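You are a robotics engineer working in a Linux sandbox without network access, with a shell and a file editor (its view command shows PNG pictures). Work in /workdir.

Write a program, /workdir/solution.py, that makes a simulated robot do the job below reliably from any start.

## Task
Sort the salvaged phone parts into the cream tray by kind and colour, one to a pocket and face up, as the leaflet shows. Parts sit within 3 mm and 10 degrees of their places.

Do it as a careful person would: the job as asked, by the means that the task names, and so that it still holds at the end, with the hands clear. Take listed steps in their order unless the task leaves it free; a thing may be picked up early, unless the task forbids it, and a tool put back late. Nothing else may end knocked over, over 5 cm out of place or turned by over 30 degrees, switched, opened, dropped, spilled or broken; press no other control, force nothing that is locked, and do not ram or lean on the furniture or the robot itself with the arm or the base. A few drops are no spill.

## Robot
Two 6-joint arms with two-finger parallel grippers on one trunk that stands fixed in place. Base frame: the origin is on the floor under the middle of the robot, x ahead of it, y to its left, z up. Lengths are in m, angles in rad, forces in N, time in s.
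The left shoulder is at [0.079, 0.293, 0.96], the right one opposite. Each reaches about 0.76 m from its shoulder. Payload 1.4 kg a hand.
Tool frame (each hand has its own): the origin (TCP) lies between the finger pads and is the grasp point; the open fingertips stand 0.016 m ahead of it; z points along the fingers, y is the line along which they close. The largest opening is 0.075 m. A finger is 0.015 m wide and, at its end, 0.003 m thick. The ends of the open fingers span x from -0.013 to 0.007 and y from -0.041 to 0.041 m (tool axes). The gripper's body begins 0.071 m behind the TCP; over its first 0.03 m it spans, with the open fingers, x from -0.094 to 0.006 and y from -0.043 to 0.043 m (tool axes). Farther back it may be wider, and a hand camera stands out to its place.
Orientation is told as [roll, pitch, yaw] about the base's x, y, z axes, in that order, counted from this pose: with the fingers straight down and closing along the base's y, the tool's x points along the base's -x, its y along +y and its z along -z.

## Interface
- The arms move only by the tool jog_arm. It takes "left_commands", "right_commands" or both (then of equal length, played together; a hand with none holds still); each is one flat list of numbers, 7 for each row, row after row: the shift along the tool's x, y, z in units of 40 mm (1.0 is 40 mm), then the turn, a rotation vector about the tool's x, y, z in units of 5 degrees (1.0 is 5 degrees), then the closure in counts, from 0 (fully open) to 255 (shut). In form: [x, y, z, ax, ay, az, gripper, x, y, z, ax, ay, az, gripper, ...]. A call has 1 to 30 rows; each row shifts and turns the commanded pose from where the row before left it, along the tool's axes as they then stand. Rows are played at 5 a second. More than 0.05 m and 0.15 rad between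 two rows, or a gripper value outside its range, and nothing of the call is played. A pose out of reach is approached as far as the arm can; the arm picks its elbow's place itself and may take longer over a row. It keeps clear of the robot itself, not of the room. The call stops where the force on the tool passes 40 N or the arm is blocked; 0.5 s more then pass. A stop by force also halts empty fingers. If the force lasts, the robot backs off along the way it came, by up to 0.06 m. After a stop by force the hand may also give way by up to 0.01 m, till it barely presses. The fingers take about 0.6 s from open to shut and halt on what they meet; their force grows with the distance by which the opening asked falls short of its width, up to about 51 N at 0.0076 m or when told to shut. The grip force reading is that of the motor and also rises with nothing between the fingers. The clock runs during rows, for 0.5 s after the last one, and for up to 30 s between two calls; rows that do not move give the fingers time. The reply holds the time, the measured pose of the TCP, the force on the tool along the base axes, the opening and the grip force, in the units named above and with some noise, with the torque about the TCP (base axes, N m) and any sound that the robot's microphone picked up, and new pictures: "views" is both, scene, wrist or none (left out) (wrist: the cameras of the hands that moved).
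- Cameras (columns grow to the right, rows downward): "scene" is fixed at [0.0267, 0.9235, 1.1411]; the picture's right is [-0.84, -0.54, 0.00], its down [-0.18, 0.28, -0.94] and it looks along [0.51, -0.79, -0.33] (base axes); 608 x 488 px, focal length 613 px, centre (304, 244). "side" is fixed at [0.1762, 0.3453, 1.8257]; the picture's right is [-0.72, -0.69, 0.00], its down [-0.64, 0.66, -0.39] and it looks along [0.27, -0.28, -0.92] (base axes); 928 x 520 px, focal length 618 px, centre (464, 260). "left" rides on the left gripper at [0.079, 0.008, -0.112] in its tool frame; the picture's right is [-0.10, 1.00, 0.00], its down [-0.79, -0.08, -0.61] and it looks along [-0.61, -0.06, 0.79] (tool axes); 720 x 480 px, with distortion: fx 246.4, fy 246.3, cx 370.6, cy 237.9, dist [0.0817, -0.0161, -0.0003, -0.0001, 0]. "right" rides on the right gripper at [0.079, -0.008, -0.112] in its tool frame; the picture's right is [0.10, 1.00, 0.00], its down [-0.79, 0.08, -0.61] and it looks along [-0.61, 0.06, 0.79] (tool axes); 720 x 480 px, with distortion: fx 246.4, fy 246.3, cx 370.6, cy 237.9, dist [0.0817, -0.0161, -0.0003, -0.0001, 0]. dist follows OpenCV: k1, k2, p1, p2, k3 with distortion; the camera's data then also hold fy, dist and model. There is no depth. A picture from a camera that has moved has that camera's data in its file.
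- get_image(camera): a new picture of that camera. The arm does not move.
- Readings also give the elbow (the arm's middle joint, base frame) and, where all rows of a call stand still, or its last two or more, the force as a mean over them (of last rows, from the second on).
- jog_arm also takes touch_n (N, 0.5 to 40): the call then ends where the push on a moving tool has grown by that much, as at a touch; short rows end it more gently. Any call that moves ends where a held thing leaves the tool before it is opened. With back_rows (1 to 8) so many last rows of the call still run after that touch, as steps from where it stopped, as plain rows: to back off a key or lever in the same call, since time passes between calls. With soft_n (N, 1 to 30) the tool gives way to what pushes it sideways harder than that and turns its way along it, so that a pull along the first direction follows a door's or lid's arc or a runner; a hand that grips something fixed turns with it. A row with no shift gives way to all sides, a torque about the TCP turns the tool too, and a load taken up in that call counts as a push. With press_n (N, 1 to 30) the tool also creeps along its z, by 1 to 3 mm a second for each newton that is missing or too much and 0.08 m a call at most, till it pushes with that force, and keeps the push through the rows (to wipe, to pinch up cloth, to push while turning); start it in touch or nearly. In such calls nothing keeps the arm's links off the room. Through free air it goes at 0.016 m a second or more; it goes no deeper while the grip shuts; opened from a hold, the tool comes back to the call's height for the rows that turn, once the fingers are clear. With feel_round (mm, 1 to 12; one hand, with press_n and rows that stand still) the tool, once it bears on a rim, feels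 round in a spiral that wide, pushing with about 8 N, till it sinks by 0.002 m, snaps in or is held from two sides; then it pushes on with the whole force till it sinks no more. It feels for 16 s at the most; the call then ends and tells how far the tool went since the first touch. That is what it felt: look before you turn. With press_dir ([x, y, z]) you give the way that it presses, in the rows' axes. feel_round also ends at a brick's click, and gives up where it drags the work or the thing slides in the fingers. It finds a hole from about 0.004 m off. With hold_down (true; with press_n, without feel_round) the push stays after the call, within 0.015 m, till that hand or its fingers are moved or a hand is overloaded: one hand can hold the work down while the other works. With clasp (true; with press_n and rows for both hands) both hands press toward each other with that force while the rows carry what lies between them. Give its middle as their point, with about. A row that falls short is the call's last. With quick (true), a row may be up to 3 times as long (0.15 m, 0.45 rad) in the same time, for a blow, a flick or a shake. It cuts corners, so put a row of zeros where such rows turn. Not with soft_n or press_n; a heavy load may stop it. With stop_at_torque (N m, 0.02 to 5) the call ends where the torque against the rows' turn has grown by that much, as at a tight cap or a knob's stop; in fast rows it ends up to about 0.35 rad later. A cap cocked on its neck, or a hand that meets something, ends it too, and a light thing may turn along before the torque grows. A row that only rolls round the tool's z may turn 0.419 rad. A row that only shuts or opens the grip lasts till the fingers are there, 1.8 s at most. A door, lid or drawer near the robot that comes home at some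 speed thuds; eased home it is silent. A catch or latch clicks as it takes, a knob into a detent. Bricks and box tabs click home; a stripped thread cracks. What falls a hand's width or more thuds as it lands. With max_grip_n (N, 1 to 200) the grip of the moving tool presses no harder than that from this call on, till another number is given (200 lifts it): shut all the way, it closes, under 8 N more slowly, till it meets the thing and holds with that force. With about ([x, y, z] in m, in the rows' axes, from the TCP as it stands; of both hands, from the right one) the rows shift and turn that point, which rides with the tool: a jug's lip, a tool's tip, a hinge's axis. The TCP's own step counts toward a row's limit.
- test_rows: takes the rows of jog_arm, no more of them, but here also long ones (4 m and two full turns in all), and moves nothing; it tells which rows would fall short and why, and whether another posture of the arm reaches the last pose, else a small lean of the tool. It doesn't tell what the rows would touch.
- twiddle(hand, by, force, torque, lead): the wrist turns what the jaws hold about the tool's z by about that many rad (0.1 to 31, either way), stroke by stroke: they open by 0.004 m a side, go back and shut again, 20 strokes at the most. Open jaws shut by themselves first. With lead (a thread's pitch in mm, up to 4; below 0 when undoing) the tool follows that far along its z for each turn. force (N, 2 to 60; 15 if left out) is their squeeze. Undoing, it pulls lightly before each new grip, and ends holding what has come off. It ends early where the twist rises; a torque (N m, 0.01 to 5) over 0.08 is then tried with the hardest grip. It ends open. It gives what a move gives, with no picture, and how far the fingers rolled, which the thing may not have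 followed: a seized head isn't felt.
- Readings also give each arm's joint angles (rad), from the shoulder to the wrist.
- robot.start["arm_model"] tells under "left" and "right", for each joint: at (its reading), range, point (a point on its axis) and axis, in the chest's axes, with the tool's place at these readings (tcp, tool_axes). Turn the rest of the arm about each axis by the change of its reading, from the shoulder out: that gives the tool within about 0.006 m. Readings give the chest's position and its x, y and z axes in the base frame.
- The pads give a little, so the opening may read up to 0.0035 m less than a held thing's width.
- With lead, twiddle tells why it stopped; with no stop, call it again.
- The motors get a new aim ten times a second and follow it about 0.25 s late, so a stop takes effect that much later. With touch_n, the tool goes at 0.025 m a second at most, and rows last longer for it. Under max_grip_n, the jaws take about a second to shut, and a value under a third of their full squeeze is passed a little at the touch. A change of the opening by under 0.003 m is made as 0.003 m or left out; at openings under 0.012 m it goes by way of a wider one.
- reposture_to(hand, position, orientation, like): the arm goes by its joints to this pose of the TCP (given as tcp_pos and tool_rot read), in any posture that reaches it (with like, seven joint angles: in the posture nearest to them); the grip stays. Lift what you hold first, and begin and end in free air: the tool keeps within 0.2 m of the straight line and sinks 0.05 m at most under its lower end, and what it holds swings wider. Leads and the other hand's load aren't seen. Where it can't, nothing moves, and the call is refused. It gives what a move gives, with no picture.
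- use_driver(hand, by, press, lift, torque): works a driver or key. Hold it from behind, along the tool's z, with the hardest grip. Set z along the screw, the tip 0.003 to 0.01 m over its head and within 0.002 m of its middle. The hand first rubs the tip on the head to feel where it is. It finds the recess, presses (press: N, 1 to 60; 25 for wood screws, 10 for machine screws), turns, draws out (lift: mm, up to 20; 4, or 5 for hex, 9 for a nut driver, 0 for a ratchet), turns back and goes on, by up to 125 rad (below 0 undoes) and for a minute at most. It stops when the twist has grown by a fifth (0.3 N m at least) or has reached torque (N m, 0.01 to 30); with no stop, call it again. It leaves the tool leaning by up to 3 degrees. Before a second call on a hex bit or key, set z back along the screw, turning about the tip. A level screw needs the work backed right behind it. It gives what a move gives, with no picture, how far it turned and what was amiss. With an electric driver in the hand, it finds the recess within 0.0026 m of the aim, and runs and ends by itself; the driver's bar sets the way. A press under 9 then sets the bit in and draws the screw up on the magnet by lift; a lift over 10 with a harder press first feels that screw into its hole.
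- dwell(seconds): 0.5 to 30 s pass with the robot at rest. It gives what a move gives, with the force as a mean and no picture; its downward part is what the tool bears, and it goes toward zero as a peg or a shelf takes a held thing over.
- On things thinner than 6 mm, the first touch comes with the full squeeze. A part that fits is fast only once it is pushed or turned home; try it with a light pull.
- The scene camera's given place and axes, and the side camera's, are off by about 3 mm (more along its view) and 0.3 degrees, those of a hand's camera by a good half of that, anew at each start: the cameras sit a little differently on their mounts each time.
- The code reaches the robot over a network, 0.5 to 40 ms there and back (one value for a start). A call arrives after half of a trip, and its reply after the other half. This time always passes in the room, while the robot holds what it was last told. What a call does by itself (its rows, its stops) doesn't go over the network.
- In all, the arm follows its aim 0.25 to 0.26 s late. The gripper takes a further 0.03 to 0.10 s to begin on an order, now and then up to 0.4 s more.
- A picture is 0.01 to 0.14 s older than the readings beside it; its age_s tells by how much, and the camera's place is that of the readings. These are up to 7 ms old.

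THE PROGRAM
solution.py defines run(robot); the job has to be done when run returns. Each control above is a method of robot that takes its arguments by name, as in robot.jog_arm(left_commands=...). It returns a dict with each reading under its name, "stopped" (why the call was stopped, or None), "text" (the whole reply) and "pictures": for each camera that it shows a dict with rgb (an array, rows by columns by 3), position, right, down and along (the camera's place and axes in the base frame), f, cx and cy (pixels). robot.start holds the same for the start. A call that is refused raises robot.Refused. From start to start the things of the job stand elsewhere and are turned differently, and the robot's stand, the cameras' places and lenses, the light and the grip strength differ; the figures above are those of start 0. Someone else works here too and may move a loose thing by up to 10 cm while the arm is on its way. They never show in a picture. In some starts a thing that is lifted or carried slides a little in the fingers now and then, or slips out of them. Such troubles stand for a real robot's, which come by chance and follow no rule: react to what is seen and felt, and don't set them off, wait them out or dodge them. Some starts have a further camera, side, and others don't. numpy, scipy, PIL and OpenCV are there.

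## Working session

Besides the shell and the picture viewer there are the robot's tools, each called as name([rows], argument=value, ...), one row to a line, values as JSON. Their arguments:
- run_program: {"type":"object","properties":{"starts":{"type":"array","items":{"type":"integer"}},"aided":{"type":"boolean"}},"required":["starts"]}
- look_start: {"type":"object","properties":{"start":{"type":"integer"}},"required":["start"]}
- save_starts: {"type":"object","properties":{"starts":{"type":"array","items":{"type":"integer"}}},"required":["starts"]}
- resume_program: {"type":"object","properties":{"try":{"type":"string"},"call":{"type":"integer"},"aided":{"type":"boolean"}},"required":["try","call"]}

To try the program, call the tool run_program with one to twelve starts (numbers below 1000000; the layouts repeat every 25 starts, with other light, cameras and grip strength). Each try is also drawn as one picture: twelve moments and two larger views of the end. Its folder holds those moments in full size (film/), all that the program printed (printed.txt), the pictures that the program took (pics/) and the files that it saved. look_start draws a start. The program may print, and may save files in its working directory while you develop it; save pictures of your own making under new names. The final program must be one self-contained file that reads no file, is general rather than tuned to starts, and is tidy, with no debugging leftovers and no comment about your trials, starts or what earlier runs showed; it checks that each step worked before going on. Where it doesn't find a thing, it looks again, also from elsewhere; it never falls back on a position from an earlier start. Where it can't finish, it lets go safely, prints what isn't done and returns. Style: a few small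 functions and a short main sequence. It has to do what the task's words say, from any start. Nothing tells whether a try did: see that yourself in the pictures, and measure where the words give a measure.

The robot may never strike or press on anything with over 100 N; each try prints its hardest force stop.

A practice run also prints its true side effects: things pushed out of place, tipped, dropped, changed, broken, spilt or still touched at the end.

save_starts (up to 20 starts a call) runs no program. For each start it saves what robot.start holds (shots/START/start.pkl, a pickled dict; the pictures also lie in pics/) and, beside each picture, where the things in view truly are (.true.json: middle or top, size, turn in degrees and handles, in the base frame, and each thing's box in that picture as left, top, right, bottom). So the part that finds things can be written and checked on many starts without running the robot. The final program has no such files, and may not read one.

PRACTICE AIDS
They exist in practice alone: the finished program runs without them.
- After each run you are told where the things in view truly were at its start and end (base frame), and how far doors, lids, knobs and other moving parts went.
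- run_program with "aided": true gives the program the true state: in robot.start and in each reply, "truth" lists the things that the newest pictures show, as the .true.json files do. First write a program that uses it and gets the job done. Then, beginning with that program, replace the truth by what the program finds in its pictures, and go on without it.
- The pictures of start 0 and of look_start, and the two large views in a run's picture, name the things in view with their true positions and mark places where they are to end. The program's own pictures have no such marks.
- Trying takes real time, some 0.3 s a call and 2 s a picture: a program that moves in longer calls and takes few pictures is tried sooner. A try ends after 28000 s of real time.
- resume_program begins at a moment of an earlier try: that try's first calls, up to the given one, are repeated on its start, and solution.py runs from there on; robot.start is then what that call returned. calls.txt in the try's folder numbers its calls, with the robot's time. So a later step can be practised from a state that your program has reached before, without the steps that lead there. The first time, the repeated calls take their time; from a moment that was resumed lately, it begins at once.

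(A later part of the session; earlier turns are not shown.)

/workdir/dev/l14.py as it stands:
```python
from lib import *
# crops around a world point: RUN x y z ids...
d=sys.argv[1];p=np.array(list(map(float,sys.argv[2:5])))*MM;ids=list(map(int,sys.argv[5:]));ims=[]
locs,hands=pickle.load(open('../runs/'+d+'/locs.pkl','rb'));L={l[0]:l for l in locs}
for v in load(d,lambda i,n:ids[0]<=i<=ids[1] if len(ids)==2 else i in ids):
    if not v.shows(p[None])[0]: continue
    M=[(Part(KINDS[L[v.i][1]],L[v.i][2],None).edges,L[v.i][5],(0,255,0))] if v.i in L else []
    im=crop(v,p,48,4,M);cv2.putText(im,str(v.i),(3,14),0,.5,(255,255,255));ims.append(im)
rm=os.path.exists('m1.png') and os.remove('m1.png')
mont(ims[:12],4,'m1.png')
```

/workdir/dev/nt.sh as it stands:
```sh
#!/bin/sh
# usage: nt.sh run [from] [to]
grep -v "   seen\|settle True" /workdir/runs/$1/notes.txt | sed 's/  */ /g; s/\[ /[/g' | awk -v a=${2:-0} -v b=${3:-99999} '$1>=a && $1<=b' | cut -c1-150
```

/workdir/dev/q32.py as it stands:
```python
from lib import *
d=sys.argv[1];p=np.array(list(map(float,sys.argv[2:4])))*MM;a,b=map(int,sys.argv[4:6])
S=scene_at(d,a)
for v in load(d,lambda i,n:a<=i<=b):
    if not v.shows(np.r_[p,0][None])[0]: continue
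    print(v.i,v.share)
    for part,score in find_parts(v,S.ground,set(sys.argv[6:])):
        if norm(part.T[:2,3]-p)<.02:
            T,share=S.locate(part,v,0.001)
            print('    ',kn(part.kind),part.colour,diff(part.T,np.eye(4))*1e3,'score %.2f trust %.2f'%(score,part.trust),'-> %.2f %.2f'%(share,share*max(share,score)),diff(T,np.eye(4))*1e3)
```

View /workdir/dev/m1.png

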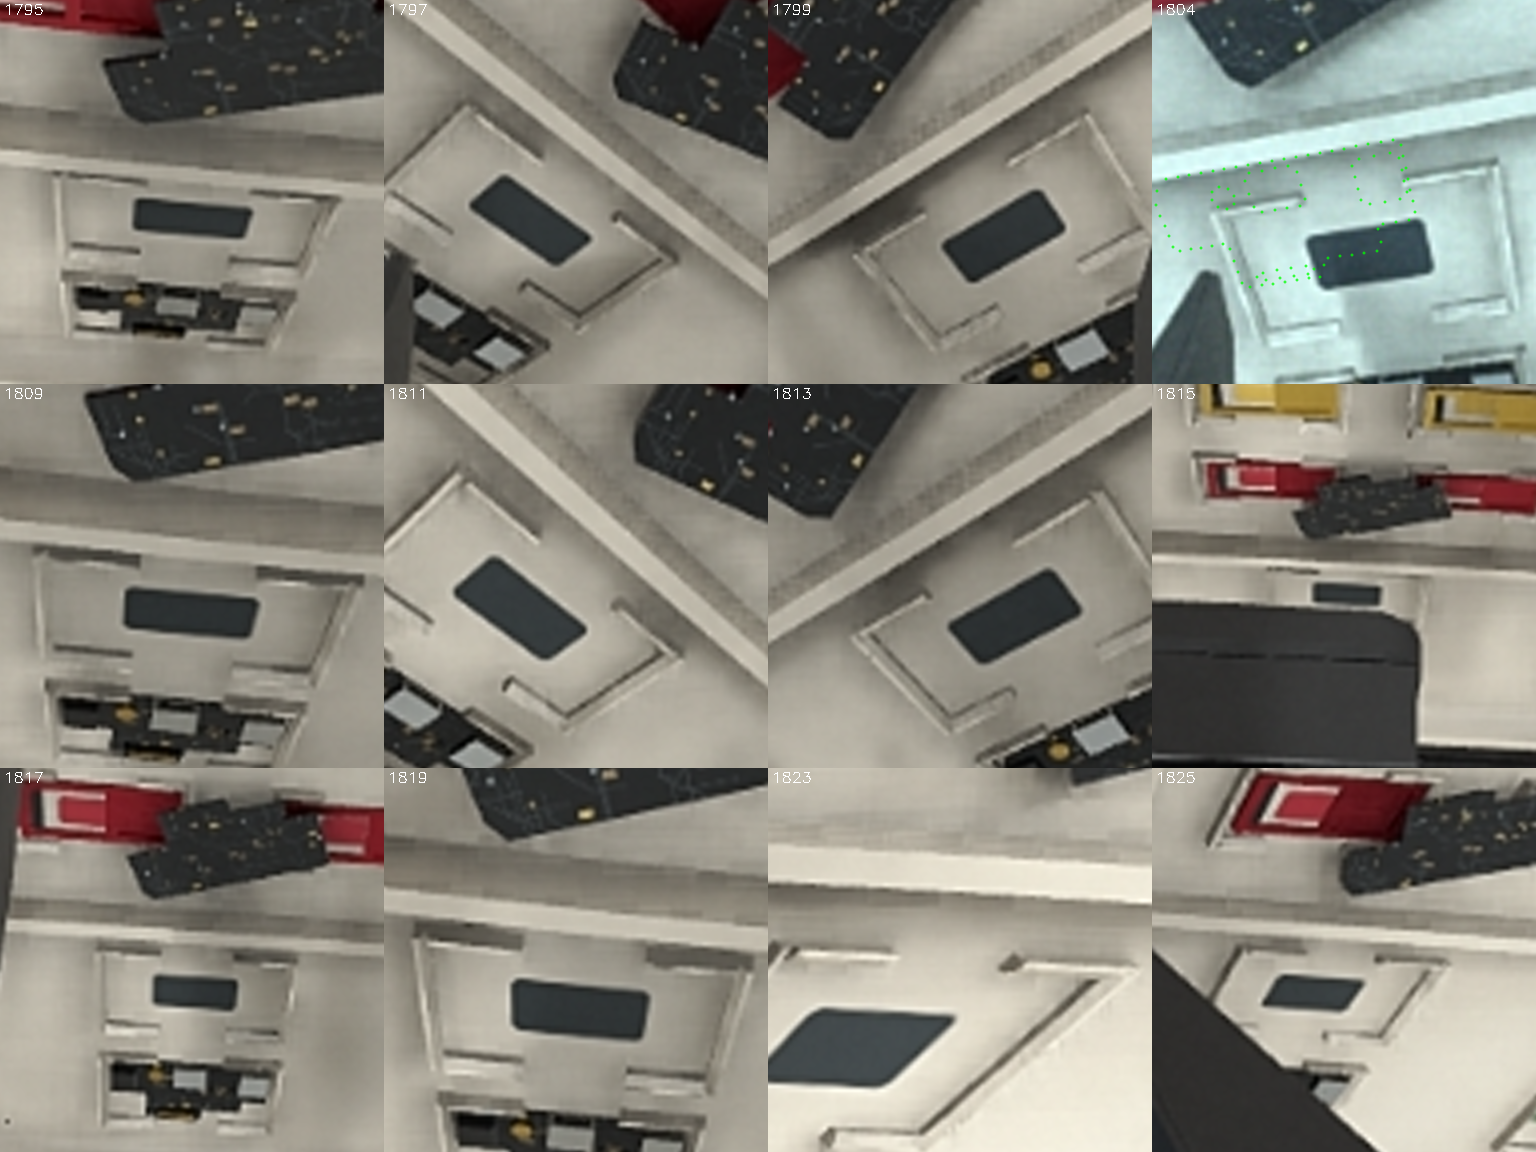

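```bash
cd /workdir/dev; python q32.py 036_start98 0 -100 1793 1826 board | cut -c1-170;echo;  python q32.py 036_start98 136 57 233 262 board | cut -c1-170; echo; python q32.py 036_start99 -99 -4 493 510 board | cut -c1-170; echo; python q32.py 036_start99 -64 81 1264 1280 board | cut -c1-170; ./nt.sh 036_start76 1345 1700 | grep "bezel" | grep "PLAN\|there" | cut -c1-100; python l14.py 036_start76 -63 185 0 1346 1370
```

```text
1795 0.59
1797 0.67
     board_back black [   -4.5   -96.7     2.8    19.1     6.6 -2795.2] score 0.57 trust 0.29 -> 0.71 0.50 [   -5.8   -93.9     3.3     7.8     5.4 -2792.1]
     holder red [   1.  -115.3    5.8  -56.2  -42.9 1551.6] score 0.61 trust 0.17 -> 0.23 0.14 [   2.2 -114.     3.7 -182.  -179.9 1555.4]
     holder red [  -8.2 -105.8    0.3   -8.2  -18.2    4.5] score 0.60 trust 0.16 -> 0.23 0.14 [  -9.2 -105.8    2.7  133.3    1.7   54.8]
1799 0.68
     board_back black [ -5.  -97.6   0.6 -24.  -16.3  37.6] score 0.57 trust 0.20 -> 0.36 0.20 [ -5.6 -96.7   3.2  -3.   -2.3  37.8]
     holder red [    2.5  -115.3     2.2    45.5   -46.2 -1577. ] score 0.58 trust 0.17 -> 0.23 0.13 [    2.3  -115.      4.1   181.4  -181.5 -1557.9]
1804 0.68
     board_back black [ -4.8 -97.2   1.8 -29.6 -17.7  13.5] score 0.56 trust 0.20 -> 0.37 0.21 [ -5.5 -96.8   3.3  -1.9  -4.2  37.7]
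     holder red [    2.4  -115.1     2.4    45.5   -48.  -1567.5] score 0.59 trust 0.17 -> 0.21 0.12 [    2.3  -115.1     4.    184.3  -183.5 -1552. ]
1809 0.59
     board_back black [  -10.    -82.7     3.2    45.3    49.6 -2754.8] score 0.50 trust 0.19 -> 0.37 0.19 [  -10.    -83.3     3.4    39.7     3.8 -2795. ]
1811 0.66
     board_back black [  -5.3 -100.     3.    45.5  -30.7   24.1] score 0.58 trust 0.20 -> 0.37 0.21 [  -5.5 -100.7    3.1    1.    -0.3    8.9]
     holder red [    2.   -114.6     3.9    57.5   -73.6 -1579.3] score 0.61 trust 0.18 -> 0.20 0.12 [    2.2  -113.9     3.8   180.4  -186.5 -1571.2]
1813 0.61
     holder red [  -8.6 -110.1    1.8  -43.4  -15.1   -4. ] score 0.59 trust 0.20 -> 0.35 0.21 [  -8.1 -111.8    0.5    0.9  -10.3    0.1]
     board_back black [ -4.8 -97.5  -0.6 -11.9 -25.7  36.5] score 0.56 trust 0.17 -> 0.36 0.20 [ -5.8 -93.7   2.7  -2.5  -3.7  34.4]
1815 0.68
     board black [ -7.5 -97.3   2.7 -21.3  23.5 112.3] score 0.46 trust 0.18 -> 0.38 0.17 [ -7.9 -97.4   3.1  -6.1   3.8 115. ]
     board black [  -11.3  -116.5     0.4  -104.5    53.3 -2887.5] score 0.51 trust 0.18 -> 0.30 0.15 [ -13.1 -116.8    3.     8.4    3.7 3091. ]
     board black [   -8.9  -105.9     0.7  -179.6    66.8 -3102.5] score 0.49 trust 0.15 -> 0.29 0.14 [  -14.4  -106.5     1.9    -9.      0.7 -3045.2]
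1817 0.74
     board_back black [   -6.1   -87.4     0.5    47.3     9.1 -2788.7] score 0.54 trust 0.27 -> 0.50 0.27 [   -8.    -87.7     3.1    11.5     2.4 -2788.2]
     holder red [   2.9 -114.2    2.2 -101.3  -88.8 1506. ] score 0.60 trust 0.21 -> 0.35 0.21 [   2.9 -113.6    2.4 -112.5 -113.  1538.8]
     board_back black [ -3.5 -98.8  -0.    4.3 -49.5 -64.6] score 0.57 trust 0.21 -> 0.37 0.21 [ -6.3 -98.3   3.3   1.2  -3.6 -62.8]
     holder red [  -6.4 -102.9   -1.     4.3  -15.1 3091.2] score 0.58 trust 0.17 -> 0.29 0.17 [  -7.1 -102.8   -0.3    0.4   -4.6 3110.3]
     board black [   -2.3   -86.9     0.   -151.9  -182.4 -2895.4] score 0.45 trust 0.14 -> 0.31 0.14 [   -6.3   -87.7     3.4     8.7    -5.8 -2812. ]
1819 0.62
1825 0.67
     board_back black [   -5.8   -84.     -0.4    39.1    11.6 -2798.1] score 0.56 trust 0.31 -> 0.55 0.31 [   -7.9   -87.5     3.     13.4   -11.3 -2807.9]
     holder red [  -7.7 -102.7   -0.2   24.    44.  3108.3] score 0.61 trust 0.24 -> 0.26 0.16 [   -9.   -102.7     2.7   -16.6   236.2 -3083.3]
     holder red [   0.8 -116.3    5.4  -51.   -88.8 1556.6] score 0.59 trust 0.21 -> 0.24 0.14 [   0.2 -114.2    4.5 -190.8 -198.8 1566.2]
     board black [  -5.1 -102.1    2.9  -77.7  -47.5    5.7] score 0.53 trust 0.18 -> 0.30 0.16 [  -5.4 -101.5    3.3  -12.    -1.6   28. ]
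     board black [ -3.  -86.1   1.5 -67.5   4.7   4.2] score 0.44 trust 0.17 -> 0.32 0.14 [ -4.2 -88.8   2.8  -8.6  -1.1   7.4]

235 0.73
237 0.71
     board black [  141.     52.7    -8.6  -205.6   -94.4 -2712.6] score 0.53 trust 0.14 -> 0.13 0.07 [  138.8    50.9    -7.     -4.7     1.4 -2964.1]
239 0.79
     board_back black [140.2  56.7  -7.4  11.2  17.1  12. ] score 0.51 trust 0.19 -> 0.36 0.18 [140.   56.6  -7.   -0.3  -1.9   0.5]
245 0.92
     board_back black [142.9  67.7  -6.7 -10.9   8.6  -1.8] score 0.54 trust 0.22 -> 0.38 0.20 [143.2  68.2  -7.   -0.4   0.4   4.7]
     board black [  138.9    60.3    -6.5   -25.3     4.  -2940.2] score 0.55 trust 0.15 -> 0.27 0.15 [  139.3    60.4    -7.     -3.4     0.3 -2944.8]
     board black [140.9  60.4  -6.4 -27.2  71.9 203.5] score 0.44 trust 0.13 -> 0.25 0.11 [143.7  60.4  -6.9   2.6   2.4 125.4]
249 None
     board_back black [  134.9    54.9    -8.3     2.7    -5.5 -2680.5] score 0.56 trust 0.30 -> 0.55 0.31 [  133.7    55.7    -7.     -0.3     4.3 -2674.4]
251 0.86
253 0.78

497 0.85
     board_back black [-91.9  -7.8   1.   23.2 -19.5 -19.7] score 0.53 trust 0.25 -> 0.48 0.26 [-100.6   -5.5   11.4   -2.7   16.4  -28.4]
     board black [ -99.4   -8.4    0.3   -0.6 -122.8    6.1] score 0.53 trust 0.18 -> 0.41 0.22 [-107.8   -6.1   10.9   -3.3   -8.     2.6]
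     board black [ -99.4   -8.4    0.3   -0.6 -122.8    6.1] score 0.39 trust 0.13 -> 0.41 0.17 [-107.8   -6.1   10.9   -3.3   -8.     2.6]
499 0.91
     board_back black [-94.9  -6.1   0.8  32.   -1.6 -38.9] score 0.62 trust 0.28 -> 0.52 0.32 [-100.4   -7.3    5.6  -14.7  415.2  -65.1]
     board black [  -98.5    -8.3    -2.4   -19.1    -4.3 -2981.2] score 0.42 trust 0.12 -> 0.27 0.11 [ -106.     -7.6    10.     12.      3.8 -3103. ]
501 0.84
     board_back black [-93.5 -10.6  -0.5   2.6  51.3 -36. ] score 0.57 trust 0.25 -> 0.52 0.30 [-100.9   -4.7    6.2  -75.2  405.2 -114.8]
503 0.89
     board_back black [-93.1  -9.1   0.4  12.7  28.7 -26.2] score 0.55 trust 0.24 -> 0.58 0.33 [ -99.4   -5.1    6.1 -143.8  273.1 -156.3]
     board black [  -98.8   -11.5    -0.3    77.7    58.4 -3053.3] score 0.56 trust 0.20 -> 0.33 0.19 [ -105.3    -5.5     9.6    -3.5    -1.7 -3101. ]
     board black [  -98.4   -12.4    -0.9    31.9   114.3 -3017.4] score 0.39 trust 0.13 -> 0.32 0.13 [ -105.1    -5.8     9.4    -5.9    11.4 -3084.8]
     module black [-108.7  -17.7    9.6    0.2  -10.7   43.5] score 0.32 trust 0.09 -> 0.35 0.12 [-102.9  -17.4   10.2   -2.8    1.7  -17. ]
505 0.86
     board_back black [-95.7 -10.3   0.2   9.1   4.1 -50.7] score 0.56 trust 0.27 -> 0.44 0.25 [-103.    -3.6    8.5  -80.9  631.3 -113.3]
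     board black [ -95.2  -10.9   -0.6 -102.2   88.1  -86.3] score 0.60 trust 0.26 -> 0.66 0.44 [-99.5  -4.3   7.4  -2.1 474.5 -70.9]
     board_back black [-95.    1.8  -2.4  28.9  52.5 -20.4] score 0.51 trust 0.19 -> 0.40 0.20 [-101.8    5.     6.1   24.6  611.3  -42.8]

1266 0.63
     board_back blue [-60.5  84.6   1.2  10.2  48.2  32.6] score 0.55 trust 0.23 -> 0.33 0.18 [ -64.4   85.1    6.4 -173.2  -10.1  148.2]
1268 0.63
     board_back blue [ -61.1   84.6   -0.1    4.5   44.2 3076.7] score 0.58 trust 0.22 -> 0.32 0.18 [ -64.3   83.2    6.8   41.3  293.4 2967.9]
1270 0.6
1272 0.58
1274 0.64
     board_back blue [-63.1  84.9   2.   14.7 -19.1 184.8] score 0.52 trust 0.14 -> 0.28 0.15 [ -65.2   81.4    7.1 -189.4   18.4  108.5]
1280 0.58
1398 PLAN bezel [-58. -256.4 2.9 -8.2 5.5 1138.3] 0.76 ('right', 32, 3, 0) to [-18.6 42.8 -0.5] s 0.
1416 PLAN bezel [-113. -244.8 3.1 0.1 4.5 1033.1] 0.72 ('right', 32, 3, 1) to [-18.7 -3.3 -0.5] s 1.
1435 there bezel [-32.2 -68.1 2.9 -4.6 7.9 1010.8] 0.61 False
1435 PLAN bezel [-32.2 -68.1 2.9 -4.6 7.9 1010.8] 0.61 ('right', 32, 3, 1) to [-18.7 -3.3 -0.5] s 1.
1460 PLAN bezel [-138. -334.5 3. -12.6 7. -5. ] 0.8 ('right', 32, 0, 1) to [-69.8 42.9 -0.5] s 3.4
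1489 PLAN bezel [-69.5 39.4 1.6 -70.3 78.4 1340.6] 0.5 ('left', 16, 2, 3) to [-155. 95. 785.4] s 2.5
1508 there bezel [-70.1 43.2 -0. 1.8 18.3 -106.8] 0.68 True
1602 PLAN bezel [-51. 176.6 5.7 -682.4 45.9 -4.5] 0.51 ('left', 16, 1, 3) to [-155. -80. 785.4] s 1.
1621 PLAN bezel [-155. -79.7 -6.8 1.3 -7. -2358.4] 0.43 ('left', 16, 1, 0) to [-69.8 -3.3 -0.5] s 1.
1642 there bezel [-86.9 -13.1 3.6 -231. 65.5 510.4] 0.63 False
1642 PLAN bezel [-86.9 -13.1 3.6 -231. 65.5 510.4] 0.63 ('left', 16, 0, 3) to [-69.8 -3.3 -0.5] s 1.
```

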